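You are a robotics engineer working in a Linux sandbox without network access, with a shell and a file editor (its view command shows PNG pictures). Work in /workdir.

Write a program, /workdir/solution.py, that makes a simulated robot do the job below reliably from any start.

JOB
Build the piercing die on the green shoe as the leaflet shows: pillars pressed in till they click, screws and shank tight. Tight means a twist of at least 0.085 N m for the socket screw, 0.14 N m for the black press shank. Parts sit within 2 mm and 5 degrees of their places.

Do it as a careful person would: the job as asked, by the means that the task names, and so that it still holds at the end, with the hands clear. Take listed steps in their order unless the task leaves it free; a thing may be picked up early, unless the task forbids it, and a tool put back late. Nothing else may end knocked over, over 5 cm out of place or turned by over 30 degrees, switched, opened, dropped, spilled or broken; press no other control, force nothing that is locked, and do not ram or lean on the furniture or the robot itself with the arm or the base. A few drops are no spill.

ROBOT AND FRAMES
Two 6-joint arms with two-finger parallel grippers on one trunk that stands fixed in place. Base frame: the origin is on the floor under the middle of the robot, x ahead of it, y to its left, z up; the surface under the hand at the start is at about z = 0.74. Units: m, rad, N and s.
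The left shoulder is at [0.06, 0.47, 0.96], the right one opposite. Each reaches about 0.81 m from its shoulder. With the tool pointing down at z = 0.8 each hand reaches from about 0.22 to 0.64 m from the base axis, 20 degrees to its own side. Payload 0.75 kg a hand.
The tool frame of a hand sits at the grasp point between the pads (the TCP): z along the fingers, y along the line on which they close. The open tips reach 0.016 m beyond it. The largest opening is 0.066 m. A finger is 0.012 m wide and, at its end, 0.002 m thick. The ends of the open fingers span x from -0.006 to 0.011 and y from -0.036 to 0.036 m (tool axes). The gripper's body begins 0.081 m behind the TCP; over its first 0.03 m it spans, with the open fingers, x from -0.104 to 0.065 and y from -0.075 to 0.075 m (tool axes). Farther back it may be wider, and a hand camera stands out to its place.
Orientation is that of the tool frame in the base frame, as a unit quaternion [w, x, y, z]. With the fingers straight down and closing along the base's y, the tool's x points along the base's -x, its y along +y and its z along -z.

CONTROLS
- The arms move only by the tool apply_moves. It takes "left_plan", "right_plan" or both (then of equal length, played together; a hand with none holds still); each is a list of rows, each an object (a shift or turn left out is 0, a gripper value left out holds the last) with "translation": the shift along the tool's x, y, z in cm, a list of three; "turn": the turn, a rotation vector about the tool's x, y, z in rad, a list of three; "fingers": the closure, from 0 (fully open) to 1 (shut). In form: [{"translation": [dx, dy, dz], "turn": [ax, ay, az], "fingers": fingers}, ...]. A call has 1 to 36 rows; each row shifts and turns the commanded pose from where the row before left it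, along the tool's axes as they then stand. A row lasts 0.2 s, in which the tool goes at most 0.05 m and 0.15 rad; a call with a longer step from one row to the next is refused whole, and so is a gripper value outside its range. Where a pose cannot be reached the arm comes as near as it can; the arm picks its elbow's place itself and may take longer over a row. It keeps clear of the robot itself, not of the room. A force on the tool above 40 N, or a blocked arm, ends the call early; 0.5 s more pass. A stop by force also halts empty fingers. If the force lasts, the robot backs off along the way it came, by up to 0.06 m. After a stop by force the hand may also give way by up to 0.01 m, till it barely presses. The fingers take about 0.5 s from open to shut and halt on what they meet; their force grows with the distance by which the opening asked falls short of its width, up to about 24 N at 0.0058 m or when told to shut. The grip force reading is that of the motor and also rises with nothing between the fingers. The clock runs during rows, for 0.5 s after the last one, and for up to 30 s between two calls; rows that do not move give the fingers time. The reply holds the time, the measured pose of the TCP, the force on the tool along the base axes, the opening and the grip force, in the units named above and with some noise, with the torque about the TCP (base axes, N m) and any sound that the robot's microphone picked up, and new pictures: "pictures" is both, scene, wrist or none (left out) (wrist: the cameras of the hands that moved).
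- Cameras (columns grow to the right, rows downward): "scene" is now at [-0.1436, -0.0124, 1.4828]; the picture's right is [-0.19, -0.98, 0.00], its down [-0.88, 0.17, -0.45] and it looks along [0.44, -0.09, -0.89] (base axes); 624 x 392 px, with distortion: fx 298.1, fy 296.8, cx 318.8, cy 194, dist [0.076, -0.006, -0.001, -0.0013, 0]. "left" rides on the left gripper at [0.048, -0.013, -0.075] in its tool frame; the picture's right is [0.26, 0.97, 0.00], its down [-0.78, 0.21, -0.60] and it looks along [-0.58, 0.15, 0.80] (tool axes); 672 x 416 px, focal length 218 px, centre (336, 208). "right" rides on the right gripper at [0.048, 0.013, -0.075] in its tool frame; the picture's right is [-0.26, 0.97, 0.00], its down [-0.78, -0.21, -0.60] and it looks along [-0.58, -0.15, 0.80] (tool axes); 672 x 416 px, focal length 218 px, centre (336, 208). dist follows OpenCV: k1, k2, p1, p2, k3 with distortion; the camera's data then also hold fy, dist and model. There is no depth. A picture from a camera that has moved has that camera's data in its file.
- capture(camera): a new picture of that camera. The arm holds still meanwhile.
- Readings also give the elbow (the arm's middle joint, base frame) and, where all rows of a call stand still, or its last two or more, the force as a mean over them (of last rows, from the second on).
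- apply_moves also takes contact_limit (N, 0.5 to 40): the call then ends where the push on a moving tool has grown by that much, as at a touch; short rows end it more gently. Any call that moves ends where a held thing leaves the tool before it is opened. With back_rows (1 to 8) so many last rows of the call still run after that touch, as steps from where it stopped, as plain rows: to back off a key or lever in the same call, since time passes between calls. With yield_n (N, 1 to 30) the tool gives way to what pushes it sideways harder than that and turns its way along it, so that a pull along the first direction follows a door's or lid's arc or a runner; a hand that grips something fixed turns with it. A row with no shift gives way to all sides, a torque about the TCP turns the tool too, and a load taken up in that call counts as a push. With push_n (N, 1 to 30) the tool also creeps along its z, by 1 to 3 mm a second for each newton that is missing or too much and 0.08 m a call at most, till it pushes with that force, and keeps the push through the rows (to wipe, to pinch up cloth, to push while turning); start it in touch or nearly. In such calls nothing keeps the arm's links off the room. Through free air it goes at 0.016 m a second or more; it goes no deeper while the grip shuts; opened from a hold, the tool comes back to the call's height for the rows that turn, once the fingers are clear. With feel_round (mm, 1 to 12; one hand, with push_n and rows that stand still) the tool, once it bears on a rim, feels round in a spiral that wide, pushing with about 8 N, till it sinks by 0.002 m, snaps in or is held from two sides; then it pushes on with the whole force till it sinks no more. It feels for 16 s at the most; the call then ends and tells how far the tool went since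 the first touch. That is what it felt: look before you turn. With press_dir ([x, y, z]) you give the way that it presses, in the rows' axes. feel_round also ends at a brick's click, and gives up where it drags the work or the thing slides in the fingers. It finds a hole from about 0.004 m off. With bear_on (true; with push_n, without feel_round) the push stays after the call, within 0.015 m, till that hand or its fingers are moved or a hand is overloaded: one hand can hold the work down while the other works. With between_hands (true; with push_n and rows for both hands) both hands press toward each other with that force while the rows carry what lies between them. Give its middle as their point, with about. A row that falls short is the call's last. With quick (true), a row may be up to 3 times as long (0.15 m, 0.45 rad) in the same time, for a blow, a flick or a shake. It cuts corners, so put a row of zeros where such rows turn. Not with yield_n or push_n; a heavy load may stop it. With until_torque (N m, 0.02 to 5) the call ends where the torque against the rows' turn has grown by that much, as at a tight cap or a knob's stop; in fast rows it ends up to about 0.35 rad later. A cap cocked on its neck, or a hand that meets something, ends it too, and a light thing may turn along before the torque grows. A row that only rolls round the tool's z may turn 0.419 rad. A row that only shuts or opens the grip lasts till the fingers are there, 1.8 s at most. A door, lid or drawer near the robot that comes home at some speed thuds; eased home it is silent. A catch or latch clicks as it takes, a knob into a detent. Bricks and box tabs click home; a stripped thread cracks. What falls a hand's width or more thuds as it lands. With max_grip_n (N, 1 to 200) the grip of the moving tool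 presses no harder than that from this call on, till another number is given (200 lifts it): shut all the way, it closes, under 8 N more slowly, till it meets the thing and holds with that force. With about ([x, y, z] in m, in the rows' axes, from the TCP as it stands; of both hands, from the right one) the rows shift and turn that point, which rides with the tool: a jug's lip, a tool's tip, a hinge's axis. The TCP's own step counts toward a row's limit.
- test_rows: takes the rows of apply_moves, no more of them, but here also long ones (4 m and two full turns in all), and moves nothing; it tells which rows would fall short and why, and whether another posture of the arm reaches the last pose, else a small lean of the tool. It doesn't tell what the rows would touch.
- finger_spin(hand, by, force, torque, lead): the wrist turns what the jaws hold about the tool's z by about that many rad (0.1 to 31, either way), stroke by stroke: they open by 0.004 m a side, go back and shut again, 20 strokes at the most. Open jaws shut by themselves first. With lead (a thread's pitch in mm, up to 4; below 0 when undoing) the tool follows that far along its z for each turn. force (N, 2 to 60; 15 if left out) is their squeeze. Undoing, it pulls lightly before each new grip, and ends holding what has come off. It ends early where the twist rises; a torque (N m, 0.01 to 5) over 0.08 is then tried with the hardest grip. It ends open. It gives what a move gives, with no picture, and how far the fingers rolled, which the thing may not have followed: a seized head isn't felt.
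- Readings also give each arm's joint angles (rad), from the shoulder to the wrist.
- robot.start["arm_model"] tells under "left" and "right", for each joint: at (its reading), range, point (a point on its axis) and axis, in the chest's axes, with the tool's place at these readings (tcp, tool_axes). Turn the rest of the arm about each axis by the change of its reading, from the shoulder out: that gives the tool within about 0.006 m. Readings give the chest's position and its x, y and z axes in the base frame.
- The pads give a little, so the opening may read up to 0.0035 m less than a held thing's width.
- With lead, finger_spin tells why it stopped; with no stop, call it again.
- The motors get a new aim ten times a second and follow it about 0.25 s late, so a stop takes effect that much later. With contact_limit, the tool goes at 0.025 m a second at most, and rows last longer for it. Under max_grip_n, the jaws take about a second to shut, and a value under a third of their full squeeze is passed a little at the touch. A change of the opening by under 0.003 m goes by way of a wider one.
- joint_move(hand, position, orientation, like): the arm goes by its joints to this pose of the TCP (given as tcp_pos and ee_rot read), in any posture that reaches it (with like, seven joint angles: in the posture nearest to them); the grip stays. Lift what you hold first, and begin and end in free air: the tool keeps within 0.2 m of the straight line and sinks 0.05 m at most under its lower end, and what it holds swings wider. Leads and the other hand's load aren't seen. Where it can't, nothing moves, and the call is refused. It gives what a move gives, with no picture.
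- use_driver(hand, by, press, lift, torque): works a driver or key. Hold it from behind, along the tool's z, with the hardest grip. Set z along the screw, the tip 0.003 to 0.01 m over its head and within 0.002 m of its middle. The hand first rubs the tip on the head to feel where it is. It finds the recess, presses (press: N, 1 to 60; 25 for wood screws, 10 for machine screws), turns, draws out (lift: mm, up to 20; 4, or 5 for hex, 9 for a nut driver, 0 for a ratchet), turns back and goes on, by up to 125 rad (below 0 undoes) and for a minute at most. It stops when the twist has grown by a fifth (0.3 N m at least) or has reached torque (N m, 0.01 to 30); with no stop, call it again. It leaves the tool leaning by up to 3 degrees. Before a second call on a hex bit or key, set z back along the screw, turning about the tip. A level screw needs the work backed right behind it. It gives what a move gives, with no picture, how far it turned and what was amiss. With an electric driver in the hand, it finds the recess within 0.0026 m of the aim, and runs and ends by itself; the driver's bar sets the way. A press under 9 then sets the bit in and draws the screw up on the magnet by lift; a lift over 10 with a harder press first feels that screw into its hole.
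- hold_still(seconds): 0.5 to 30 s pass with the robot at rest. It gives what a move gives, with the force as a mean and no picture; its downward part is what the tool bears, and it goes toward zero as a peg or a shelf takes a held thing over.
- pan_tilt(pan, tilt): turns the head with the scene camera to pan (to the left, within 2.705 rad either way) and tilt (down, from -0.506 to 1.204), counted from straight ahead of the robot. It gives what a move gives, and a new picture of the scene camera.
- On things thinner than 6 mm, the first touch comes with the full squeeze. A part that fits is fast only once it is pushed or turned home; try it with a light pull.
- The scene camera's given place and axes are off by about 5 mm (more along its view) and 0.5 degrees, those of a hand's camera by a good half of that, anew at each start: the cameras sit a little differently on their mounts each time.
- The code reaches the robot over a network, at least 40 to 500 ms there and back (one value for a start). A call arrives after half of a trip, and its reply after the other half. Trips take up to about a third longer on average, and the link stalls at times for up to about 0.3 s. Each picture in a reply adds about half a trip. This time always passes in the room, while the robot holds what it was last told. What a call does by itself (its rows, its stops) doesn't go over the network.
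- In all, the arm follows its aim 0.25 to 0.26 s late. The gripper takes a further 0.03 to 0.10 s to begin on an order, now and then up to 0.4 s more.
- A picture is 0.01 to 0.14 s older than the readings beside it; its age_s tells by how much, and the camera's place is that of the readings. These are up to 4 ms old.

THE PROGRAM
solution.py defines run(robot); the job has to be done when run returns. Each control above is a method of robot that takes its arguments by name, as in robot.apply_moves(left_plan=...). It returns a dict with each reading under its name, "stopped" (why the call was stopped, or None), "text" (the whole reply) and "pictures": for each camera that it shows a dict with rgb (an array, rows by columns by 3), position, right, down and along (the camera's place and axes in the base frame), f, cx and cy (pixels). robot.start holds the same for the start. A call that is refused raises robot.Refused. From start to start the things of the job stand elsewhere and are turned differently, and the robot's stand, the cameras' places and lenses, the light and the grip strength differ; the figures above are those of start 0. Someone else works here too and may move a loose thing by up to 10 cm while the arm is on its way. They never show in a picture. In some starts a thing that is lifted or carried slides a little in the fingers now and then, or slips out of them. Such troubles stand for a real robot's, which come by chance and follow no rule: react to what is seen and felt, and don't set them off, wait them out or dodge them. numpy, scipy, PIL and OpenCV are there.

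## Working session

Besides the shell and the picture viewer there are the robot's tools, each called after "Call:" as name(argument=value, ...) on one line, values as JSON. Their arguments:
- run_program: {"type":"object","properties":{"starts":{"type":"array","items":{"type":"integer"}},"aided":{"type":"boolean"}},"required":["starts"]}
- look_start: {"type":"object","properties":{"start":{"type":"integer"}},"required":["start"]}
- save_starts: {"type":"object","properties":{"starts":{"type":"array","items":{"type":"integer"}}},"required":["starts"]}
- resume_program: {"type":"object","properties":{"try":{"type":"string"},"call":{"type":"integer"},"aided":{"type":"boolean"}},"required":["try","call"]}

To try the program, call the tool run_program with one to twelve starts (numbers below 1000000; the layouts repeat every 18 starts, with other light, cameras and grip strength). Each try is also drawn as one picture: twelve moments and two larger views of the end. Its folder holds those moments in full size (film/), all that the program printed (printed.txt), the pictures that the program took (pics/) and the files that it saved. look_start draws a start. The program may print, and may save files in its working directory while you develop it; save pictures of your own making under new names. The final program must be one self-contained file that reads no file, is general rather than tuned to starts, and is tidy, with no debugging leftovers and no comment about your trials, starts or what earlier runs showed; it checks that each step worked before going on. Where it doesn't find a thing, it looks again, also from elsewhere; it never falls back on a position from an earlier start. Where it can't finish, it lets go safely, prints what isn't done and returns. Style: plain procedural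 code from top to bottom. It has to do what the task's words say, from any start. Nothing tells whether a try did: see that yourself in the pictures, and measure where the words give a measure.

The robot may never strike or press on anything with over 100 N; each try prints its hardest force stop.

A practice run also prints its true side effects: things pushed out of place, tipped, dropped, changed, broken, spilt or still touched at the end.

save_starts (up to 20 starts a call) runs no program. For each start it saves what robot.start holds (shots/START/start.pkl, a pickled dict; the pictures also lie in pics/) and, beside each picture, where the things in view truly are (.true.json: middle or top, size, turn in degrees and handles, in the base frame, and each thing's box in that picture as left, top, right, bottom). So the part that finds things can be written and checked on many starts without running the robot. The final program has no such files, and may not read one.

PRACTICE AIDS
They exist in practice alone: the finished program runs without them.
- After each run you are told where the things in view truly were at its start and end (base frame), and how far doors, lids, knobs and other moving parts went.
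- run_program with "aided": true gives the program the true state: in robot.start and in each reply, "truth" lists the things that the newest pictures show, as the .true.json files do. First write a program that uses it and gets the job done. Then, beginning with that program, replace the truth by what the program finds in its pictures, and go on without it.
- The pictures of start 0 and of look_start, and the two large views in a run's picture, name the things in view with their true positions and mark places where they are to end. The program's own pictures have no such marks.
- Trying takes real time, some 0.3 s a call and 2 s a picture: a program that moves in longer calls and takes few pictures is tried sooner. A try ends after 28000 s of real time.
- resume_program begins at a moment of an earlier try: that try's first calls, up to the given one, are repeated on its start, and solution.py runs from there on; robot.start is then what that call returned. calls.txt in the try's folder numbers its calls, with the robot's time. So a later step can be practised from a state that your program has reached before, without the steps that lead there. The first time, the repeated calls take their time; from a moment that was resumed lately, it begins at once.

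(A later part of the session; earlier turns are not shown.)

```bash
cd /workdir; cat src/e_map.py
```

```text
# ---------------------------------------------------------------- calibration and the map of the table

CELL, CORNER, CELLS = 0.0025, np.array([0.15, -0.65]), (280, 520)
LEAFLET_LEAN = 25 * DEG
PLATES = ("die plate", "stripper", "punch plate", "blue plate")
SMALL_PARTS = (["spring 1", "spring 2"], ["shank"], ["screw 1", "screw 2"])
RACK = {"pillar 1": (-100, 23.5), "pillar 2": (-45, 23.5),
        "punch 1": (0, 10), "punch 2": (36, 10), "punch 3": (72, 10), "punch 4": (108, 10)}
table_top = {}


def calibrate(sightings):
    """Find the joints' offsets, the cameras' seats and the slabs' places that best explain the sightings."""
    names = sorted({name for _, name, _, _ in sightings})
    prior = np.array([1.0, 0.5, 0.5, 2.5, 2.5, 3.0] * np.array(DEG)).tolist() + [3 * MM] * 3 + [0.3 * DEG] * 3
    for round_ in range(8):
        H = np.diag(np.r_[np.tile(prior, 2) ** -2.0, np.ones(3 * len(names))])
        state = [np.r_[arms[hand]["offset"], twist(inv(CAMERA[hand]) @ arms[hand]["mount"])] for hand in HANDS]
        g = -H @ np.r_[np.concatenate(state), np.zeros(3 * len(names))]
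        for view, name, seen, information in sightings:
            hand, T = view["hand"], things[name]["T"]
            tool, J = forward(hand, view["q"] + arms[hand]["offset"])
            camera = tool @ arms[hand]["mount"]
            A = np.zeros((6, len(g)))
            first = 12 * HANDS.index(hand)
            for column, origin, motion in ((first, tool, J), (first + 6, camera, np.kron(np.eye(2), camera[:3, :3]))):
                slide = motion[:3] + np.cross(motion[3:].T, T[:3, 3] - origin[:3, 3]).T
                A[:, column:column + 6] = -np.vstack([T[:3, :3].T @ slide, T[:3, :3].T @ motion[3:]])
            A[[0, 1, 5], 24 + 3 * names.index(name) + np.arange(3)] = 1
            error = twist(inv(T) @ camera @ seen)
            W = np.linalg.inv(np.linalg.inv(information + np.eye(6)) + spread_of(0.25, 0.25, 0.08, 0.08))
            if round_ > 2:
                W /= 1 + error @ W @ error / 12
            H += A.T @ W @ A
            g += A.T @ W @ error
        step = np.linalg.solve(H, g)
        for hand, d in zip(HANDS, step[:24].reshape(2, 12)):
            arms[hand]["offset"] = arms[hand]["offset"] + d[:6]
            arms[hand]["mount"] = arms[hand]["mount"] @ nudge(d[6:])
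        for name, (x, y, yaw) in zip(names, step[24:].reshape(-1, 3)):
            things[name]["T"] = things[name]["T"] @ about_z(yaw, (x, y, 0))
    return np.linalg.inv(H)


def sighting(view, name, spread, guess=None):
    result = fit(view, things[name], spread, guess)
    if result["score"] > 0.55 and result["count"] > 40:
        return [(view, name, inv(camera_of(view)) @ result["T"], result["information"])]
    return []


def shoe_guess(view):
    """The shoe's pose from its green patch, where a picture shows the whole of it."""
    green = (colour_map(view, "green") > 0.5).astype(np.uint8) * free_pixels(view, 12)
    contours = cv2.findContours(green, cv2.RETR_EXTERNAL, cv2.CHAIN_APPROX_NONE)[0]
    for contour in sorted(contours, key=cv2.contourArea, reverse=True)[:2]:
        rim = ground_points(view, contour[:, 0].astype(float), TABLE + 0.016)
        middle, (length, width), angle = cv2.minAreaRect(rim.astype(np.float32))
        if width > length:
            length, width, angle = width, length, angle + 90
        if 0.19 < length < 0.25 and 0.085 < width < 0.13:
            return about_z((angle % 180 - 180) * DEG, (*middle, TABLE))
    return None


def open_pixels(view, colour):
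    """Where the picture shows neither the fingers nor anything that has been found."""
    free, back = free_pixels(view), inv(camera_of(view))
    for name, thing in things.items():
        if name == "leaflet" and colour != "steel":
            continue
        corners = carry(back @ thing["T"], thing["hull"])
        behind = corners[:, 2] < 0.01
        a, b = corners[~behind][:, None], corners[behind][None]
        cuts = a + (b - a) * (a[..., 2:] - 0.01) / (a[..., 2:] - b[..., 2:])
        corners = np.vstack([corners[~behind], cuts.reshape(-1, 3)])
        if len(corners):
            hull = cv2.convexHull(project(view, corners).round().astype(np.int32))
            cv2.fillConvexPoly(free, hull, 0)
            cv2.polylines(free, [hull], True, 0, 3)
    return free


def sifted(views, colour):
    """The views with two more layers: where they show this colour, and where they show anything not yet found."""
    masks = [open_pixels(view, colour) * np.uint8(255) for view in views]
    return [dict(view, layers=cv2.merge([(colour_map(view, colour) * mask).astype(np.uint8), mask]))
            for view, mask in zip(views, masks)]


def ground_map(views, heights):
    """How much each cell of the table has the sifted colour at these heights, as a mean over the views that see it."""
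    x, y = np.meshgrid(np.arange(CELLS[0], dtype=np.float32), np.arange(CELLS[1], dtype=np.float32))
    total, weights = np.zeros_like(x), np.full_like(x, 500.0)
    for view in views:
        lens = np.array([[view["f"], 0, view["centre"][0]], [0, view["f"], view["centre"][1]], [0, 0, 1]])
        for height in heights:
            H = lens @ inv(camera_of(view))[:3] @ [[CELL, 0, CORNER[0]], [0, CELL, CORNER[1]], [0, 0, height], [0, 0, 1]]
            found, seen = cv2.split(cv2.warpPerspective(view["layers"], H, CELLS, flags=cv2.INTER_LINEAR | cv2.WARP_INVERSE_MAP))
            depth = float(H[2, 0]) * x + float(H[2, 1]) * y + float(H[2, 2])
            weight = (depth > 0.04) / (depth ** 2 + 0.15 ** 2) / len(heights)
            total += weight * found
            weights += weight * seen
    return total / weights


def cover(views, thing, T):
    """By how many pixels a round thing at T covers more of the sifted colour than of anything else."""
    total = 0
    for view in views:
        corners, shape = carry(inv(camera_of(view)) @ T, thing["hull"]), np.zeros(view["rgb"].shape[:2], np.uint8)
        if corners[:, 2].min() > 0.04:
            for section in project(view, corners).reshape(-1, 16, 2):
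                cv2.fillConvexPoly(shape, cv2.convexHull((section * 8).astype(np.int32)), 1, shift=3)
            total += view["layers"][shape > 0].sum(0) @ [1, -0.5] / 255
    return total


def patches(layer, length, width, row=(0,)):
    """Where on the table a patch of this size, or a row of them, stands out of a ground map: middles and directions."""
    span = length + np.ptp(row)
    cells = int(np.hypot(span, width) / 2 / CELL) + 6
    x, y = np.meshgrid(*[np.arange(-cells, cells + 1) * CELL] * 2)
    best, direction = np.zeros_like(layer), np.zeros_like(layer)
    for yaw in np.linspace(-np.pi, 0, 1 if span == width else int(min(45, 300 * span + 6)), endpoint=False):
        c, s = np.cos(yaw), np.sin(yaw)
        along = np.min([abs(c * x + s * y - at) for at in row], 0)
        beyond = np.maximum(along - length / 2, abs(c * y - s * x) - width / 2)
        inside, ring = beyond < 0, (beyond > 0.002) & (beyond < 0.01)
        contrast = cv2.filter2D(layer, -1, inside / inside.sum() - ring / ring.sum())
        direction[contrast > best] = yaw
        best = np.maximum(best, contrast)
    found, least = [], 0.12
    while len(found) < 6:
        _, contrast, _, (column, row) = cv2.minMaxLoc(best)
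        if contrast < least:
            break
        middle = CORNER + CELL * np.array([column, row])
        if on_table(middle, 0.01):
            found.append((middle, float(direction[row, column])))
            least = max(least, 0.55 * contrast)
        cv2.circle(best, (column, row), int(max(span / 2, 0.018) / CELL), 0, -1)
    return found


def on_table(point, margin=0.0):
    """Whether a point lies on the table, and not behind the leaflet."""
    along, behind, _ = carry(inv(things["leaflet"]["T"]), (*point[:2], TABLE))
    inside = cv2.pointPolygonTest(table_top["rim"], (float(point[0]), float(point[1])), True)
    return inside > margin and (behind < -margin or abs(along) > 0.21)


def candidates(views, kind, way, floor):
    """Poses in which the pictures show a kind of thing "upright", "lying" or "upside down", with their scores."""
    thing = KINDS[kind]
    length, width, height = thing["size"]

    def located(T, yaw, count=3):
        return locate(views, thing, T, spread_of(2 + 15 * length, 0.7, 0.3, yaw, T), count)

    if "sections" not in thing:
        return [located(about_z(yaw, (*middle, floor)), 2.5)
                for middle, yaw in patches(ground_map(views, [floor + height]), length, width)]
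    if way == "lying":
        return [max((located(raised(lying(thing, middle, yaw + turn), floor - TABLE), 6, 6) for turn in (0, np.pi)),
                    key=lambda entry: cover(views, thing, entry[0]))
                for middle, yaw in patches(ground_map(views, [floor + width / 2]), height, 0.7 * width)]
    layer = ground_map(views, floor + height * np.array([0.35, 0.65, 0.9]))
    flip = about_y(np.pi, (0, 0, height)) if way == "upside down" else np.eye(4)
    return [located(pose((*middle, floor)) @ flip, 0.01) for middle, _ in patches(layer, 0.7 * width, 0.7 * width)]


def find(views, names, floor=TABLE):
    """Put those of the named things, all of one shape, on the map that are not on it yet."""
    kind, found = kind_of(names[0]), []
    missing = [name for name in names if name not in things]
    views = sifted(views, KINDS[kind]["colour"])
    for way, enough in (("upright", 0.62), ("lying", 0.62), ("upside down", 0.54)):
        if missing and (way == "upright" or "sections" in KINDS[kind]):
            found = sorted(found + candidates(views, kind, way, floor), key=lambda entry: -entry[1])
        for T, score in found:
            middle = centre_of(dict(KINDS[kind], T=T))
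            if missing and score > enough and all(distance(other, middle) > 0.003 for other in things.values()):
                add_thing(missing.pop(0), T)
    if missing:
        raise Trouble("not seen: " + ", ".join(missing))


def brightness(views, T):
    """How bright the top of a plate is against the table."""
    values = []
    for view in views:
        spot = carry(inv(camera_of(view)) @ T, (0, 0.014, 0.01))
        column, row = project(view, spot).round().astype(int)
        if 0 <= row < view["rgb"].shape[0] and 0 <= column < view["rgb"].shape[1] and free_pixels(view)[row, column]:
            values.append(np.log(view["rgb"][row, column, 1] + 6.0) - view["table"][1])
    return np.median(values)


def leaflet_pose(views):
    """The leaflet leans back from the long near edge of the white patch behind the shoe."""
    white = (ground_map(sifted(views, "white"), [TABLE + 0.002]) > 0.6).astype(np.uint8)
    shoe = np.round((things["shoe"]["T"][:2, 3] - CORNER) / CELL).astype(int)
    behind = np.zeros_like(white)
    behind[max(shoe[1] - 130, 0):shoe[1] + 130, shoe[0] + 30:] = 1
    contours = cv2.findContours(cv2.morphologyEx(white * behind, cv2.MORPH_OPEN, np.ones((9, 3))),
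                                cv2.RETR_EXTERNAL, cv2.CHAIN_APPROX_NONE)[0]
    rim = [contour for contour in contours if len(contour) > 40]
    if not rim:
        raise Trouble("the leaflet was not seen")
    rim = CORNER + CELL * cv2.approxPolyDP(cv2.convexHull(np.vstack(rim)), 2, True)[:, 0]
    a, b = min(zip(rim, np.roll(rim, 1, 0)), key=lambda edge: -(edge[0] - edge[1])[1] ** 2 + (edge[0] + edge[1])[0] / 2)
    yaw = np.arctan((a - b)[0] / (b - a)[1]) - np.pi / 2
    return about_z(yaw, (*(a + b) / 2, TABLE)) @ pose(turn=(-LEAFLET_LEAN, 0, 0)) @ pose((0, 0.008, 0))


def calibrate_on(views, names, spread):
    sightings = [entry for view in views for name in names for entry in sighting(view, name, spread)]
    calibrate(sightings)
    move_die(things["shoe"]["T"])


def map_shoe(views):
    """Find the shoe and get a first calibration from it."""
    sightings = []
    for view in views:
        guess = shoe_guess(view)
        if guess is not None:
            add_thing("shoe", guess)
            sightings += sighting(view, "shoe", spread_of(6, 8, 3, 2))
    if len({view["hand"] for view, *_ in sightings}) < 2 or len(sightings) < 5:
        raise Trouble("the shoe was not seen")
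    calibrate(sightings)
    join_die("shoe", np.eye(4))
    for number, (x, y) in enumerate(DOWELS, 1):
        add_thing(f"dowel {number}", np.eye(4))
        join_die(f"dowel {number}", seat_at(x, y, 22))
    calibrate_on(views, ["shoe"], spread_of(2, 2, 0.7, 0.7))


def map_table(views):
    add_thing("leaflet", leaflet_pose(views))
    bare = cv2.morphologyEx((ground_map(sifted(views, "table"), [TABLE]) > 0.6).astype(np.uint8), cv2.MORPH_OPEN, np.ones((7, 7)))
    rim = max(cv2.findContours(bare, cv2.RETR_EXTERNAL, cv2.CHAIN_APPROX_NONE)[0], key=cv2.contourArea)
    rim = CORNER + CELL * cv2.convexHull(rim)
    rim[..., 0] = np.minimum(rim[..., 0], things["leaflet"]["T"][0, 3] + 0.08)
    table_top["rim"] = rim.astype(np.float32)


def map_plates(views):
    """Find the four plates on their rests and finish the calibration with them."""
    for names in (["blue plate"], ["punch plate"], ["die plate", "stripper"]):
        find(views, names, TABLE + 0.02)
    poses = sorted((things[name]["T"] for name in ("stripper", "die plate")), key=lambda T: brightness(views, T))
    things["stripper"]["T"], things["die plate"]["T"] = poses
    for name in PLATES:
        things[name]["T"] = about_z(heading(things[name]["T"]), (*things[name]["T"][:2, 3], TABLE + 0.02))
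    for spread in (spread_of(3, 2, 0.7, 1), spread_of(1, 1, 0.4, 0.4)):
        calibrate_on(views, ("shoe",) + PLATES, spread)
    for rest, pair in (("short rest", PLATES[:2]), ("long rest", PLATES[2:])):
        A, B = (things[name]["T"] for name in pair)
        add_thing(rest, about_z(heading(A), (*(A + B)[:2, 3] / 2, TABLE)))


def map_rack(views):
    """Find the rack, with its pillars and punches, by the row of the punches' heads."""
    seats = {"rack": np.eye(4)} | {name: seat_at(along, 0, height) for name, (along, height) in RACK.items()}
    rack = dict(members=[dict(KINDS[kind_of(name)], seat=seat) for name, seat in seats.items()])
    heads = ground_map(sifted(views, "steel"), [TABLE + 0.063])
    for middle, yaw in patches(heads, 0.011, 0.011, (-0.054, -0.018, 0.018, 0.054)):
        guesses = [about_z(yaw + turn, (*middle, TABLE)) @ seat_at(-54, 0, 0) for turn in (0, np.pi)]
        T, score = max((locate(views, rack, T, spread_of(3, 0.5, 0.2, 2)) for T in guesses), key=lambda entry: entry[1])
        if score > 0.54:
            for name, seat in seats.items():
                add_thing(name, about_z(heading(T), (*T[:2, 3], TABLE)) @ seat)
            return
    raise Trouble("the rack was not seen")


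def map_block(views):
    """Find the hex key by its handle, and the block that runs from its foot."""
    handles = patches(ground_map(sifted(views, "orange"), [TABLE + 0.114]), 0.06, 0.02)
    if not handles:
        raise Trouble("the hex key was not seen")
    bare = ground_map(sifted(views, "table"), [TABLE + 0.02])
    spots = [[(x, y, 0) for x in np.linspace(-0.07, 0.06, 27) for y in (-aside, aside)] for aside in (0.008, 0.03)]

    def contrast(T):
        cells = np.clip((carry(T, spots)[..., :2] - CORNER) / CELL + 0.5, 0, np.array(CELLS) - 1).astype(int)
        inside, beside = bare[cells[..., 1], cells[..., 0]]
        return beside.mean() - inside.mean()

    middle, yaw = handles[0]
    T = max((about_z(way, (*middle, TABLE)) @ seat_at(-107, 0, 0) for way in np.arange(0, 2 * np.pi, 0.03)), key=contrast)
    add_thing("block", locate(views, KINDS["block"], T, spread_of(4, 0.5, 0.2, 3))[0])
    add_thing("post", things["block"]["T"] @ seat_at(107, 0, 0))
    add_thing("key", things["post"]["T"] @ seat_at(0, 0, 60))
    add_thing("handle", about_z(yaw, carry(things["post"]["T"], (0, 0, 0.094))))


def map_small_parts(views):
    for names in SMALL_PARTS:
        find(views, names)
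```

```bash
cd /workdir; cat src/f_plan.py src/g_hands.py
```

```text
# ---------------------------------------------------------------- planning

BLOCKED = 100
SLENDER = ("screw", "punch")     # held by a thin head, they swivel between the pads under a small side force
# Height of the grip above the part's foot, its depth between the pads and the part's width there, in mm.
GRIPS = {"die plate": (6.7, 5, 56), "stripper": (6.7, 5, 56), "punch plate": (6.7, 5, 42), "blue plate": (6.7, 5, 42),
         "screw": (31, 5, 10), "pillar": (60, 12, 16), "spring": (36, 8, 26), "punch": (51.5, 5, 12.6), "shank": (38, 10, 25)}


def box_points(low, high, step):
    axes = [np.linspace(a, b, (b - a) // step + 2) for a, b in zip(low, high)]
    grid = np.stack(np.meshgrid(*axes), -1).reshape(-1, 3)
    return grid[((grid == low) | (grid == high)).any(1)] * MM


BODY = np.vstack([box_points((-17, -75, -104), (17, 75, -81), 10), box_points((32, -30, -102), (70, 30, -66), 10),
                  box_points((-106, -36, -150), (-50, 36, -98), 14), box_points((-35, -35, -235), (35, 35, -100), 24)])
WEDGE = np.array([(x, y, 16 - back) for back in range(0, 89, 6) for y in (0, min(2 + 0.42 * back, 26))
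                  for x in np.linspace(max(-5 - 0.33 * back, -27), min(8 + 0.27 * back, 27), 5)]) * MM
SLEEVE = np.array([(0, 0, -40), (30, 0, -20), (-30, 0, -20), (0, 30, -20), (0, -30, -20)]) * MM


def hand_points(hand, T, opening):
    """Points on the hand and the forearm, and the room that each of them should be given."""
    finger = WEDGE + [0, opening / 2, 0]
    points = np.vstack([BODY, finger, finger * [1, -1, 1]])
    forearm = SHOULDER[hand] + np.linspace(0.65, 1, 9)[:, None, None] * wrist_of(hand, T) + SLEEVE
    room = np.clip(0.002 + 0.2 * (0.016 - points[:, 2]), 0, 0.016)
    return np.vstack([carry(T, points), *forearm]), np.r_[room, np.full(45, 0.016)]


def body_points(thing):
    x, y, z = (thing["size"] / MM * [0.5, 0.5, 1]).round().astype(int)
    return box_points((-x, -y, 0), (x, y, z), 12)


def crowding(points, room, ignore=()):
    """A cost for how little of their room the table and the things on it leave these points."""
    shares = [((points[:, 2] - TABLE) / room).min()]
    low, high = points.min(0) - room.max(), points.max(0) + room.max()
    for name, thing in things.items():
        corners = carry(thing["T"], thing["hull"])
        if name not in ignore and (corners.min(0) < high).all() and (corners.max(0) > low).all():
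            near = points[:, 2] - room < corners[:, 2].max()
            shares.append((distance(thing, points[near]) / room[near]).min(initial=1))
    shares = np.clip(shares, -1, 1)
    return (8 * (1 - shares) ** 2 + BLOCKED * (shares < 0.25)).sum()


def grasp_pose(point, yaw, lean, depth):
    """The tool's pose with a point in the middle of the pads, at a depth behind their tips."""
    return tool_pose(point, yaw, lean) @ pose((-0.0015, 0, depth - 0.016))


def grasps(name):
    """The tool's poses in a part's frame for holding it, each with a cost."""
    height, depth, width = np.array(GRIPS[kind_of(name)]) * MM
    if "sections" not in things[name]:
        return [(grasp_pose((0, 0, height + 0.1 * MM * abs(lean)), 0, lean * DEG, depth), (lean / 20) ** 2)
                for lean in range(-15, 31, 5)]
    found = []
    for lean in np.arange(-140, 141, 5) * DEG:
        cost = min((lean / 0.7) ** 2, 3)
        found.append((grasp_pose((0, 0, height), 0, lean, depth), cost))
        if abs(lean) > 0.6:
            over_table = (width / 2 - 0.0013 - 0.0065 * abs(np.cos(lean))) / abs(np.sin(lean))
            if over_table < depth:
                found.append((grasp_pose((0, 0, height), 0, lean, over_table), cost + 4))
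    return found


def opening_for(name):
    return min(OPEN, (GRIPS[kind_of(name)][2] + 16) * MM)


def stand_off(name):
    """The tool's step back from a grasp that takes the fingers clear of the part."""
    return pose((0, 0, GRIPS[kind_of(name)][0] * MM - things[name]["size"][2] - 0.04))


def entry_at(name, T):
    """How far a part at T has to rise to come free of all holes and pins."""
    feet = carry(T, [(x, y, 0) for x, y, _ in things[name].get("holes", [(0, 0, 0)])])
    rises = np.arange(0.0005, 0.1, 0.0005)
    points = feet + rises[:, None, None] * [0, 0, 1]
    inside = [(distance(other, points) < 0).any(1) for key, other in things.items() if key not in (name, "handle", "leaflet")]
    return rises[np.any(inside, 0)].max(initial=0)


def stances(name, T, hands=HANDS):
    """For each hand and grasp, the least cost of taking a part from T or putting it there, and the spin that gives it."""
    back, rise, opening, found = stand_off(name), entry_at(name, T) + 0.02, opening_for(name), {}
    for hand in hands:
        spins = np.array([0, np.pi])
        if "sections" in things[name] and abs(T[2, 2]) > 0.9:
            spins = np.sign(T[2, 2]) * (bearing(hand, T[:3, 3]) - heading(T)) + np.arange(48) * np.pi / 24
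        spun = np.array([T @ about_z(spin) for spin in spins])
        for number, (grasp, cost) in enumerate(grasps(name)):
            tools = zip(spins, spun @ grasp)
            options = [(max(strain(hand, P) for P in (G, G @ back, raised(G, rise))), spin, G)
                       for spin, G in tools if G[2, 2] < -0.3 and strain(hand, G) < 12]
            best = BLOCKED
            for awkward, spin, G in sorted(options, key=lambda option: option[0]):
                total = awkward
                for P in (G, G @ back, raised(G, rise)):
                    if total < best:
                        total = max(total, awkward + crowding(*hand_points(hand, P, opening), [name]))
                if total < best:
                    best, found[hand, number] = total, (total + cost / 2, spin)
    return found


def transfer(name, here, there):
    """The cheapest way to carry a part between two places, from the stances at both."""
    ways = [dict(cost=here[key][0] + there[key][0], hand=key[0], number=key[1], spins=(here[key][1], there[key][1]))
            for key in here if key in there]
    way = min(ways, key=lambda way: way["cost"], default=dict(cost=np.inf, number=0))
    return dict(way, name=name, grasp=grasps(name)[way["number"]][0])


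def spare_spot(name, hand):
    """The freest place on the table within a hand's easy reach, away from the shoe's lane."""
    middle = things["shoe"]["T"][1, 3]
    spots = np.array([(x, middle + y, TABLE + 0.005) for x in np.arange(0.24, 0.6, 0.01) for y in np.arange(-0.46, 0.46, 0.01)])
    gaps = np.min([distance(thing, spots) for key, thing in things.items() if key != name], 0) - things[name]["size"][0] / 2
    reach = np.hypot(*(spots - SHOULDER[hand])[:, :2].T)
    merit = np.minimum(gaps, 0.07) - 0.3 * np.maximum(abs(reach - 0.38) - 0.08, 0) - 0.02 * abs(reach - 0.38)
    merit -= 0.5 * np.maximum(0.22 - abs(spots[:, 1] - middle), 0)
    return next(spots[index, :2] for index in np.argsort(-merit) if on_table(spots[index], 0.05))


def detour(name, here, goal=None):
    """The cheapest way to set a part down on a spare spot, counting the way on from there to its goal."""
    thing, best = things[name], dict(cost=np.inf)
    spots = {hand: spare_spot(name, hand) for hand in {key[0] for key in here}}
    for hand, spot in spots.items():
        if "sections" in thing:
            rests = [(lying(thing, spot, yaw), 5) for yaw in np.arange(12) * np.pi / 6]
            rests[:0] = [] if kind_of(name) == "punch" else [(pose((*spot, TABLE)), 0)]
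        else:
            rests = [(about_z(yaw, (*spot, TABLE)), 0) for yaw in np.arange(4) * np.pi / 4]
        for T, cost in rests:
            if cost < best["cost"]:
                there = stances(name, T, [hand])
                way = transfer(name, here, there)
                way["cost"] += cost + (0 if goal is None else transfer(name, there, goal)["cost"])
                best = min(best, dict(way, target=T), key=lambda way: way["cost"])
    return best


def route(hand, T):
    """Joint readings up from here and across to a pose above T, by the lowest way that is clear; and that pose."""
    start, arm, best = tool_now(hand), arms[hand], (np.inf,)
    share = np.linspace(0, 1, 17)[:, None]
    for extra in (0, 0.02, 0.04, 0.06, 0.08, 0.11, 0.14, 0.18):
        height = max(start[2, 3], T[2, 3]) + extra
        A, B = raised(start, height - start[2, 3]), raised(T, height - T[2, 3])
        for bend in (0, 0.5):
            across = (1 - share) * inverse(hand, A) + share * inverse(hand, B)
            across = np.clip(across + bend * np.sin(np.pi * share) * [0, -0.5, 1, 0, -0.5, 0], JOINT_LOW, JOINT_HIGH)
            cost = 8 * extra + bend
            for q in across:
                if cost < best[0]:
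                    tool = forward(hand, q + arm["offset"])[0]
                    points = hand_points(hand, tool, arm["opening"])[0]
                    if arm["held"]:
                        points = np.vstack([points, carry(tool @ arm["grip"], body_points(things[arm["held"]]))])
                    cost += crowding(points, np.full(len(points), 0.028), [arm["held"]]) / 2
            if cost < best[0]:
                best = cost, A, across, B
    _, A, across, B = best
    return straight(hand, start, A) + paced(across), B


# ---------------------------------------------------------------- fine moves and looks

PARK = {hand: tool_pose((0.25, 0.48 * SIDE[hand], 1.03), 0, 0) for hand in HANDS}
# Where the left hand looks from (x, y, z, yaw, lean); the right one mirrors it.
OUTLOOKS = [(0.27, 0.30, 1.00, 0, 0), (0.35, 0.27, 0.93, -90, 0), (0.40, 0.28, 0.98, 0, 5), (0.50, 0.28, 0.99, 0, 20),
            (0.48, 0.10, 0.98, -10, 25), (0.45, 0.10, 0.93, -70, 35), (0.38, 0.02, 0.93, -90, 10), (0.38, 0.08, 0.97, 0, 12),
            (0.33, 0.15, 0.93, 20, 30), (0.36, 0.15, 0.93, 80, 0), (0.29, 0.06, 0.97, 0, 0), (0.36, 0.12, 0.93, -50, -15)]


def view_in(reply, hand):
    picture = reply["pictures"][hand]
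    return dict(hand=hand, q=arms[hand]["q"].copy(), opening=arms[hand]["opening"], rgb=picture["rgb"], f=picture["f"],
                centre=np.array([picture["cx"], picture["cy"]]) - 0.5, table=np.log([150, 145, 115.0]))


def stay(hand, rows=1, **options):
    return follow({hand: [arms[hand]["q"]] * rows}, touching=True, **options)


def look(hand):
    return view_in(stay(hand, pictures="wrist"), hand)


def settle(hand, T, tolerance):
    """Take out what the joints' friction has left of the way to T. Returns the distance that remains."""
    for _ in range(3):
        error = twist(inv(tool_now(hand)) @ T)
        if np.linalg.norm(error[:3]) < tolerance and np.linalg.norm(error[3:]) < 0.012 or np.linalg.norm(error[:3]) > 0.02:
            break
        follow({hand: [inverse(hand, T)]}, relax=True)
    return np.linalg.norm((tool_now(hand) - T)[:3, 3])


def travel(hand, T, fingers=None):
    """Go to T over everything that stands between; the fingers take their opening before the way down."""
    for _ in range(3):
        path, above = route(hand, T)
        if not follow({hand: path})["cut"] and not follow({hand: straight(hand, above, T)}, True, fingers=fingers)["cut"]:
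            return
        reset_command(hand, raised(tool_now(hand), 0.01))
    raise Trouble(f"the way of the {hand} arm is blocked")


def park(but=None):
    for hand in HANDS:
        if hand != but and np.linalg.norm((tool_now(hand) - PARK[hand])[:3, 3]) > 0.05:
            travel(hand, PARK[hand])


def survey(again):
    """Pictures of the whole table from both hands. Each time again they are taken from other places."""
    dx, dy, dz = [(0, 0, 0), (-0.03, 0.04, 0.01), (0, -0.04, 0.03)][again % 3]
    views = []
    for hand in HANDS:
        park()
        for x, y, z, yaw, lean in OUTLOOKS:
            T = tool_pose((x + dx, (y + dy) * SIDE[hand], z + dz), yaw * DEG * SIDE[hand], lean * DEG)
            path = paced([arms[hand]["q"], inverse(hand, T)])
            views.append(view_in(follow({hand: path}, True, fingers=OPEN, pictures="wrist"), hand))
    park()
    return views


def refit(view, thing, spread):
    """Take a thing's pose from a close view, if that shows it."""
    result = fit(view, thing, spread)
    if result["score"] > 0.48:
        thing["T"] = result["T"]
    return result["score"] > 0.48


def refit_die(view, shift=1.5, yaw=0.6):
    seen = die()
    if refit(view, seen, spread_of(shift, 0.5, 0.15, yaw)):
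        move_die(seen["T"])
        return True
    return False


def find_die(hand, shift=1.5, yaw=0.6):
    """Look where the die is; returns the view."""
    view = look(hand)
    refit_die(view, shift, yaw)
    return view


def refit_held(view):
    """Measure how the part sits in the fingers. It can slide along the pads and swivel between them."""
    arm = arms[view["hand"]]
    thing, G = things[arm["held"]], inv(arm["grip"])
    lever = np.block([[G[:3, :3], np.cross(G[:3, 3], G[:3, :3].T).T], [np.zeros((3, 3)), G[:3, :3]]])
    best = dict(T=thing["T"], score=0.4)
    for slide, swivel in ((0.7, 1), (2.5, 4), (7, 14)):
        result = fit(view, thing, lever @ np.diag(np.r_[np.r_[slide, 1, slide] * MM, np.r_[1, swivel, 1] * DEG] ** 2) @ lever.T)
        best = result if result["score"] > best["score"] + 0.08 else best
        if best["score"] > 0.8:
            break
    thing["T"] = best["T"]
    arm["grip"] = inv(tool_now(view["hand"])) @ thing["T"]


def wrist_step(hand, point, shift, yaw=0.0):
    """Joint readings that shift a point of the tool sideways and turn it about the vertical, by the wrist alone."""
    T, J = forward(hand, arms[hand]["q"] + arms[hand]["offset"])
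    slide = J[:3, 3:] + np.cross(J[3:, 3:].T, point - T[:3, 3]).T
    A = np.vstack([slide[:2], 0.06 * J[5, 3:]])
    step = np.linalg.solve(A.T @ A + 0.008 ** 2 * np.eye(3), A.T @ np.r_[shift[:2], 0.06 * yaw])
    return arms[hand]["q"] + np.r_[0, 0, 0, step]


def elbow_step(hand, point, shift):
    """Joint readings that shift a point of the tool a little, without the shoulder and its wide friction band."""
    T, J = forward(hand, arms[hand]["q"] + arms[hand]["offset"])
    slide = J[:3, 2:5] + np.cross(J[3:, 2:5].T, point - T[:3, 3]).T
    step = np.linalg.solve(slide.T @ slide + 0.008 ** 2 * np.eye(3), slide.T @ shift)
    return arms[hand]["q"] + np.r_[0, 0, step, 0]


def wrapped(angle):
    return (angle + np.pi) % (2 * np.pi) - np.pi


def sunk(hand, q, depth):
    """Joint readings lower by depth through the shoulder alone, which presses without twisting the hand."""
    return q + [0, depth / np.hypot(*(tool_now(hand)[:2, 3] - SHOULDER[hand][:2])), 0, 0, 0, 0]


def off_aim(hand, aim):
    """Where the foot of the held part is, and the shift and turn that it lacks to its aim."""
    thing = things[arms[hand]["held"]]
    yaw = 0.0 if "sections" in thing else wrapped(heading(aim) - heading(thing["T"]))
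    return thing["T"][:3, 3], aim[:2, 3] - thing["T"][:2, 3], yaw


def trim(hand, aim, tries=2):
    for _ in range(tries):
        foot, shift, yaw = off_aim(hand, aim)
        if np.hypot(*shift) + 0.06 * abs(yaw) < 0.7 * MM:
            break
        follow({hand: [wrist_step(hand, foot, shift, yaw)]}, touching=True)


def stir(hand, aim, reach, press, turns=3):
    """Rub the held part round its aim in a growing spiral while bearing on it lightly.

    A slender part is rubbed only along the line on which the fingers close, where it cannot swivel."""
    foot, shift, yaw = off_aim(hand, aim)
    name, across = arms[hand]["held"], tool_now(hand)[:2, 1]
    sway = 0.0 if "sections" in things[name] else min(reach / 0.2, 0.7 * DEG)
    start, path = random.uniform(0, 2 * np.pi), []
    for k in range(1, 6 * turns + 1):
        share, angle = k / (6 * turns), start + k * np.pi / 3
        circle = reach * share * np.array([np.cos(angle), np.sin(angle)])
        if kind_of(name) in SLENDER:
            circle = across * (across @ circle)
        path.append(sunk(hand, wrist_step(hand, foot, shift + circle, yaw + sway * np.sqrt(share) * np.sin(1.4 * k)), press))
    path += [sunk(hand, wrist_step(hand, foot, shift, yaw), press)] * 2
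    return follow({hand: path}, touching=True, rub=1.0)


def dip(hand, depth, **options):
    return follow({hand: [sunk(hand, arms[hand]["q"], depth * share) for share in (0.3, 0.65, 1)]}, touching=True, **options)
```

```bash
cd /workdir; cat src/h_carry.py src/i_job.py
```

```text
# ---------------------------------------------------------------- carrying a part

def holds(hand, name):
    return abs(arms[hand]["opening"] - (GRIPS[kind_of(name)][2] - 1) * MM) < 0.003


def withdraw(hand, opening, step):
    """Open the fingers and step back."""
    stay(hand, relax=True)
    arms[hand]["held"] = None
    move(hand, tool_now(hand) @ step, 0.4, touching=True, fingers=opening)
    reset_command(hand, tool_now(hand))


def draw_out(hand, S):
    """Lift the held part clear of its place S; where it binds, stir it loose."""
    name = arms[hand]["held"]
    clear, line = S[2, 3] + entry_at(name, S) + 0.01, tool_now(hand)
    for _ in range(9):
        before = things[name]["T"][2, 3]
        if before > clear:
            return
        step = min(clear + 0.008 - before, 0.025)
        move(hand, raised(line, tool_now(hand)[2, 3] + step - line[2, 3]), 0.35, touching=True)
        if things[name]["T"][2, 3] < before + 0.3 * step:
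            stir(hand, things[name]["T"], 0.001, -0.005, 1)
    raise Trouble(name + " does not come free")


def pick_up(way):
    name, hand, thing = way["name"], way["hand"], things[way["name"]]
    park(but=hand)
    thing["T"] = thing["T"] @ about_z(way["spins"][0])
    travel(hand, thing["T"] @ way["grasp"] @ stand_off(name), opening_for(name))
    if not refit(look(hand), thing, spread_of(3, 0.7, 0.3, 2, thing["T"])):
        raise Missing(name + " is no longer where it was")
    G, thing["home"] = thing["T"] @ way["grasp"], thing["T"]
    settle(hand, G @ stand_off(name), 3 * MM)
    move(hand, G, 0.4, relax=True)
    if settle(hand, G, 1 * MM) < 4 * MM:
        stay(hand, fingers=0)
    if not holds(hand, name):
        withdraw(hand, opening_for(name), stand_off(name))
        raise Missing(name + " did not come between the fingers")
    arms[hand].update(held=name, grip=inv(tool_now(hand)) @ thing["T"])
    draw_out(hand, thing["home"])
    refit_held(look(hand))


def feed(hand, S, entry):
    """Lower the held part to S, stirring it wherever it catches. Returns how high above S it stays."""
    name, grip = arms[hand]["held"], arms[hand]["grip"]
    thing, slender = things[name], kind_of(name) in SLENDER

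    def height():
        return thing["T"][2, 3] - S[2, 3]

    move(hand, raised(S, entry + 0.004) @ inv(grip), 0.3)
    gap, out = max(height() - entry, 0), S[:2, 3] - SHOULDER[hand][:2]
    swing = out * gap * (SHOULDER[hand][2] - thing["T"][2, 3]) / (out @ out)
    trim(hand, pose((*swing, 0)) @ S)
    dip(hand, max(height() - entry, 0) + 0.003)
    caught, stirs, line = height() > entry - 0.002, 0, None
    while height() > 0.0012 and stirs < (2 if slender else 4) + (not caught):
        if caught:
            stirs += 1
            reach = 0.001 + stirs * (0.0005 if slender else 0.001)
            press = 0.0025 + 0.0015 * stirs * (line is not None)
            stir(hand, thing["T"] if height() < entry - 0.003 else S, reach, press, 1 + stirs + (not slender))
        before = height()
        if before < entry - 0.005:
            line = tool_now(hand) if line is None else line
            step = min(before + 0.002, 0.008 if slender else 0.012)
            move(hand, raised(line, tool_now(hand)[2, 3] - step - line[2, 3]), 0.25, touching=True)
        else:
            step = min(before + 0.002, 0.004)
            dip(hand, step)
        caught = before - height() < 0.4 * min(step, before)
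        stirs *= before - height() < 0.005
    return height()


def press_home(hand):
    """Press the held pillar until it clicks."""
    thing = things[arms[hand]["held"]]
    for depth in (0.008, 0.012, 0.016, 0.02, 0.02):
        if thing.get("clicked"):
            break
        dip(hand, depth)
        if depth > 0.015 and not thing.get("clicked"):
            stir(hand, thing["T"], 0.002, 0.012, 2)
    return thing.get("clicked", False)


def set_down(hand, target, seated):
    """Put the held part at a target, given on the die or on the table, let go and see where it is."""
    name = arms[hand]["held"]
    thing = things[name]

    def place():
        return on_die(target) if seated else target

    for aside in np.array([0, 1.3, -1.3, 0, 2.6, -2.6]) * MM * (kind_of(name) in SLENDER):
        entry = entry_at(name, place())
        hover = raised(place(), entry + 0.02) @ inv(arms[hand]["grip"])
        if strain(hand, hover) + crowding(*hand_points(hand, hover, arms[hand]["opening"]), [name]) > BLOCKED:
            raise Trouble(name + " has turned too far in the fingers")
        travel(hand, hover)
        view = look(hand)
        refit_held(view)
        if seated:
            refit_die(view)
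        aim = pose(aside * np.cross(hover[:3, 1], (0, 0, 1))) @ place()
        if feed(hand, aim, entry) < 0.003 and (kind_of(name) != "pillar" or not seated or press_home(hand)):
            break
        draw_out(hand, place())
    else:
        raise Trouble(name + " does not go in")
    withdraw(hand, opening_for(name), stand_off(name))
    thing["T"], view = place(), look(hand)
    if seated:
        refit_die(view)
        thing["T"] = place()
    if not refit(view, thing, spread_of(0.7 if seated else 2, 4 if seated else 0.7, 1, 1, thing["T"])):
        raise Missing(name + " is not seen where it was put")


def put_back():
    for hand, arm in arms.items():
        if arm["held"]:
            set_down(hand, things[arm["held"]]["home"], False)


def look_for(name, places, again):
    """Find a part anew: at the places where it may have stayed, else anywhere on the table."""
    views, thing = survey(again), things.pop(name)
    move_die(locate(views, die(), things["shoe"]["T"], spread_of(3, 0.5, 0.2, 1.5))[0])
    found = [locate(views, thing, T, spread_of(3, 3, 2, 3, T), 5) for T in places]
    thing["T"], score = max(found, key=lambda entry: entry[1])
    try:
        if score < 0.62:
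            find(views, [name])
            thing["T"] = things[name]["T"]
    finally:
        things[name] = thing


def off_seat(name, seat):
    """How far a part is above its seat on the die; infinite where it is not over that seat."""
    error = inv(on_die(seat)) @ things[name]["T"]
    askew = 0 if "sections" in things[name] else abs(error[1, 0])
    if np.hypot(*error[:2, 3]) > 0.002 or error[2, 2] < np.cos(3.5 * DEG) or askew > 0.04 or error[2, 3] < -0.003:
        return np.inf
    return error[2, 3] if kind_of(name) != "pillar" or things[name].get("clicked") else np.inf


def best_way(name, target):
    """The way to carry a part to a target on the die: directly where that suits a hand, else by a spare spot."""
    here = stances(name, things[name]["T"])
    goal = None if target is None else stances(name, on_die(target))
    way = dict(transfer(name, here, goal or {}), target=target, seated=True)
    if way["cost"] > 14:
        other = detour(name, here, goal)
        if other["cost"] + 6 < way["cost"]:
            way = dict(other, seated=False)
    if way["cost"] == np.inf:
        raise Missing("no hand can get at " + name)
    return way


def bring(name, seat=None, early=0.0):
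    """Bring a part to its seat on the die, letting go of it early above that; with no seat, to a spare spot."""
    places, lost = [things[name]["T"]], 0
    for _ in range(9):
        try:
            if lost:
                look_for(name, places, lost - 1)
                lost = 0
            put_back()
            if seat is not None and off_seat(name, seat) < (0.003 if "sections" in things[name] else 0.002) + early * (kind_of(name) in THREADS):
                return
            way = best_way(name, None if seat is None else raised(seat, early))
            target = way["target"] @ about_z(way["spins"][1])
            places = [things[name]["T"], on_die(target) if way["seated"] else target]
            pick_up(way)
            set_down(way["hand"], target, way["seated"])
            if seat is None:
                return
        except Trouble as trouble:
            print(trouble)
            lost += bool(lost) or isinstance(trouble, Missing)
    raise Trouble(name + " could not be put in its place")


# ---------------------------------------------------------------- screwing

# Pitch and depth of the grip on the head (mm), and the twist to be read at the wrist (N m), friction included.
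THREADS = {"screw": (1.0, 4, 0.24), "shank": (2.0, 12, 0.28)}
STROKE = 2.6


def roll(hand, angle, **options):
    """Turn the last joint alone, to an angle counted the way that tightens."""
    q, end = arms[hand]["q"], -SIDE[hand] * angle
    angles = np.linspace(q[5], end, int(abs(end - q[5]) / 0.4) + 2)[1:]
    return follow({hand: [np.r_[q[:5], a] for a in angles]}, touching=True, **options)


def rolled(hand):
    return -SIDE[hand] * arms[hand]["q"][5]


def centre_on(hand, point, slack):
    """Bring the middle between the fingertips to a point, or up to slack below it."""
    for _ in range(4):
        tips = carry(tool_now(hand), (0, 0, 0.016))
        shift = point - tips
        shift[2] -= np.clip(shift[2], 0, slack)
        if shift[2] < -0.0025:
            dip(hand, -shift[2] - 0.0015)
        elif np.hypot(*shift[:2]) > 0.0009 or abs(shift[2]) > 0.0005:
            follow({hand: [elbow_step(hand, tips, shift)]}, touching=True)
        else:
            break


def tighten(hand, name, tight):
    """Turn on in small steps until the twist is reached, or until the head stands fast and its corners part the pads."""
    stay(hand, fingers=0)
    twists, narrowest = [0.0], arms[hand]["opening"]
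    while holds(hand, name) and rolled(hand) < STROKE:
        twists.append(roll(hand, rolled(hand) + 0.22)[hand + "_wrist_torque"][2])
        narrowest = min(narrowest, arms[hand]["opening"])
        if min(twists[-2:]) >= tight or arms[hand]["opening"] > narrowest + 0.3 * MM and max(twists[-3:]) > 0.13:
            return True
    return False


def screw_down(name, seat, length):
    """Turn a part that stands in its thread down by the thread's length, and tighten it. Returns whether that worked."""
    thing, (pitch, depth, tight) = things[name], THREADS[kind_of(name)]
    opening, lead = (GRIPS[kind_of(name)][2] + 8) * MM, pitch * MM / (2 * np.pi)

    def tips(height):
        return carry(on_die(seat), (0, 0, thing["size"][2] - depth * MM + max(height, 0)))

    def upright(hand, height):
        return tool_pose(tips(height + 0.016), bearing(hand, tips(0)) + STROKE, 0)

    hand = min(HANDS, key=lambda hand: np.linalg.norm(wrist_of(hand, upright(hand, 0))))
    to_go, done = length / lead, False
    park(but=hand)
    for attempt in range(3):
        travel(hand, upright(hand, max(to_go * lead, 0) + depth * MM + 0.02), opening)
        find_die(hand)
        move(hand, upright(hand, max(to_go * lead, 0) + 0.002), 0.3)
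        while not done and to_go > -25:
            centre_on(hand, tips(to_go * lead), max(to_go * lead - 0.001, 0))
            start = rolled(hand)
            if to_go > 3 and not attempt:
                roll(hand, min(STROKE, start + to_go - 1.5), fingers=0)
            else:
                done = tighten(hand, name, tight)
            if done or not holds(hand, name):
                break
            to_go -= rolled(hand) - start
            roll(hand, -STROKE, fingers=opening)
        withdraw(hand, opening, stand_off(name))
        if done or to_go <= -25:
            break
    thing["T"] = on_die(raised(seat, max(to_go * lead, 0)))
    return done


# ---------------------------------------------------------------- sliding the die

WORK_X = 0.345      # with the shoe this near, a hand can stand upright over each of its threads
SHARES = np.linspace(0, 1, 7)


def loose_parts():
    return [name for names in SMALL_PARTS for name in names if "seat" not in things[name]]


def lane(start, end):
    """Points that the shoe passes through between two shifts."""
    body = carry(things["shoe"]["T"], body_points(things["shoe"]))
    return np.vstack([body + shift for shift in np.linspace(start, end, 11)])


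def work_shift():
    """The shift that brings the shoe into good reach of both arms, with a free way there and straight back."""
    x, y = things["shoe"]["T"][:2, 3]

    def cost(shift):
        points = np.vstack([lane(0, shift), lane(shift, shift * (0.1, 1, 0))]) + [0, 0, 0.016]
        tight = crowding(points, np.full(len(points), 0.015), loose_parts() + ["shoe", "dowel 1", "dowel 2"])
        return tight + 30 * max(abs(y + shift[1]) - 0.04, 0) + 10 * abs(shift[1])

    return min((np.array([WORK_X - x, aside, 0]) for aside in np.linspace(-0.025, 0.025, 11)), key=cost)


def handhold(hand, point, depth, opening, shift):
    """The tool's pose on the die at a point of it that suits a hand best along the die's way and keeps it to its side."""
    touched = loose_parts() + ["shoe", "dowel 1", "dowel 2"]
    moving = touched + [name for name, thing in things.items() if "seat" in thing]
    S = things["shoe"]["T"]

    def cost(T):
        aside = (SIDE[hand] * (carry(T, BODY) - S[:3, 3])[:, 1]).min()
        poses = [pose(share * shift) @ T for share in SHARES]
        return (max(strain(hand, P) + crowding(*hand_points(hand, P, opening), moving) for P in poses)
                + crowding(*hand_points(hand, T, opening), touched) + 8 * (1 + T[2, 2]) + 2000 * max(0.022 - aside, 0))

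    return inv(S) @ min((grasp_pose(carry(S, np.array(point) * MM), -SIDE[hand] * yaw * DEG, lean * DEG, depth)
                         for yaw in range(30, 91, 10) for lean in range(20, 61, 5)), key=cost)


def slide_die(handholds, shift, gap):
    """Move both hands by a shift, the die following them after a gap; then see where it has got to."""
    count, starts = int(np.linalg.norm(shift) / 0.003) + 1, {hand: on_die(T) for hand, T in handholds.items()}
    for shares in np.array_split(np.arange(1, count + 1) / count, count // 15 + 1):
        paths = {hand: [inverse(hand, pose(share * shift) @ T) for share in shares] for hand, T in starts.items()}
        if follow(paths, touching=True)["cut"] or not gap and min(arm["opening"] for arm in arms.values()) < 0.003:
            break
    moved = np.mean([(tool_now(hand) - T)[:3, 3] for hand, T in starts.items()], 0)
    move_die(pose(moved * max(1 - gap / np.linalg.norm(moved), 0)) @ things["shoe"]["T"])
    for hand in HANDS:
        withdraw(hand, 0 if gap else 0.026, pose((0, 0, -0.06)))
    views = [view_in(stay(hand, fingers=OPEN, pictures="wrist"), hand) for hand in HANDS]
    if not all([refit_die(view, 4, 2) for view in views]):
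        move_die(locate(survey(0), die(), things["shoe"]["T"], spread_of(15, 0.5, 0.2, 6))[0])


def dowel_holds(shift):
    return {hand: handhold(hand, (x, y, 36), 0.005, 0.026, shift) for hand, (x, y) in zip(HANDS, DOWELS)}


def in_the_way(shift):
    """The loose parts that the shoe or the hands would come near while drawing it."""
    hands = np.vstack([hand_points(hand, pose(share * shift) @ on_die(T), 0.026)[0]
                       for hand, T in dowel_holds(shift).items() for share in SHARES])
    start, passed, found = lane(0, 0 * shift), lane(0, shift), []
    for name in loose_parts():
        gap = distance(things[name], passed).min()
        if gap < 0.015 or gap < min(0.03, distance(things[name], start).min() - 0.003) or distance(things[name], hands).min() < 0.012:
            found.append(name)
    return sorted(found, key=lambda name: -things[name]["size"][2])


def take_dowel(hand, T):
    travel(hand, on_die(T) @ pose((0, 0, -0.045)), 0.026)
    find_die(hand, 2.5, 1)
    move(hand, on_die(T), 0.4, relax=True)
    if settle(hand, on_die(T), 1.5 * MM) < 5 * MM:
        stay(hand, fingers=0)
    return 0.003 < arms[hand]["opening"] < 0.008


def draw_near():
    """Clear the shoe's lane and draw the shoe toward the robot by its two dowels."""
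    shift = work_shift()
    goal = things["shoe"]["T"][:3, 3] + shift
    for _ in range(9):
        blocking = in_the_way(shift)
        if blocking:
            bring(blocking[0])
            continue
        handholds = dowel_holds(shift)
        if all([take_dowel(hand, T) for hand, T in handholds.items()]):
            slide_die(handholds, shift, 0)
        else:
            for hand in HANDS:
                withdraw(hand, 0.026, pose((0, 0, -0.06)))
        shift = goal - things["shoe"]["T"][:3, 3]
        if np.linalg.norm(shift) < 0.015:
            return
    raise Trouble("the shoe could not be drawn near")


def push_back(home):
    """Push the die straight back to where the shoe stood, with the shut fingers against its near face."""
    for _ in range(4):
        park()
        length = (home - things["shoe"]["T"])[0, 3]
        if length < 0.025:
            break
        shift = np.array([length + 0.003, 0, 0])
        handholds = {hand: handhold(hand, (-80 * SIDE[hand], -62, 12), 0, 0, shift) for hand in HANDS}
        for hand, T in handholds.items():
            travel(hand, on_die(T) @ pose((0, 0, -0.03)), 0)
            move(hand, on_die(T), 0.4, relax=True)
            settle(hand, on_die(T), 2 * MM)
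        slide_die(handholds, shift, 0.01)
    if np.linalg.norm((home - things["shoe"]["T"])[:3, 3]) > 0.045:
        raise Trouble("the die does not go back to its place")


# ---------------------------------------------------------------- the job

# The leaflet's steps: the kind of part, its seat on the shoe, and how far above that the fingers let go of it (mm).
STEPS = ([("die plate", (0, 0, 22), 0), ("stripper", (0, 0, 33), 0)]
         + [("screw", (x, y, 15), 6) for x, y in SCREW_HOLES]
         + [("pillar", (x, y, 5.5), 0) for x, y in PILLAR_HOLES[::-1]]
         + [("spring", (x, y, 26), 0) for x, y in PILLAR_HOLES]
         + [("punch plate", (0, 0, 72), 0)]
         + [("punch", (x, y, 38), 1.5) for x, y in PUNCH_HOLES[::-1]]
         + [("blue plate", (0, 0, 92), 0), ("shank", (0, 0, 92.5), 8)])


def start_up(robot):
    link["robot"] = robot
    things.clear()
    add_thing("base", pose((-0.006, 0, TABLE)))
    for hand in HANDS:
        arms[hand] = dict(offset=np.zeros(6), mount=CAMERA[hand], held=None)
    for hand in sorted(HANDS, key=lambda hand: -SIDE[hand] * robot.start[hand + "_tcp_pos"][1]):
        reset_command(hand, PARK[hand])


def map_everything():
    stages = [map_shoe, map_table, map_plates, map_rack, map_block, map_small_parts]
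    for again in range(4):
        views = survey(again)
        try:
            while stages:
                stages[0](views)
                stages.pop(0)
            return
        except Trouble as trouble:
            print(trouble)
    raise Trouble("not everything was found")


def do_step(kind, seat, early):
    """Put the handiest part of a kind on its seat, and screw it down if it has a thread."""
    seat, early = seat_at(*seat), early * MM
    names = [name for name, thing in things.items() if kind_of(name) == kind and "seat" not in thing]
    if len(names) > 1:
        goal = stances(names[0], on_die(raised(seat, early)))
        names.sort(key=lambda name: transfer(name, stances(name, things[name]["T"]), goal)["cost"])
    for _ in range(3):
        bring(names[0], seat, early)
        if kind not in THREADS or screw_down(names[0], seat, early):
            join_die(names[0], seat)
            return
    raise Trouble(names[0] + " does not get tight")


def let_go():
    """Set down whatever is still held: where it came from or, failing that, right below."""
    try:
        put_back()
    except Trouble:
        for hand, arm in arms.items():
            if arm["held"]:
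                foot = things[arm["held"]]["T"][2, 3]
                move(hand, raised(tool_now(hand), TABLE - foot), 0.3, touching=True, contact_limit=15)
                withdraw(hand, opening_for(arm["held"]), stand_off(arm["held"]))


def run(robot):
    steps, home = list(STEPS), None
    try:
        start_up(robot)
        map_everything()
        home = things["shoe"]["T"]
        draw_near()
        while steps:
            do_step(*steps[0])
            steps.pop(0)
    except (Trouble, robot.Refused) as trouble:
        print(f"Stopped: {trouble}. Not done: {', '.join(step[0] for step in steps)}.")
    for ending in (let_go, lambda: home is None or push_back(home), park):
        try:
            ending()
        except (Trouble, robot.Refused) as trouble:
            print(f"Not done: {trouble}.")
    if not steps:
        print("The die is built.")
```

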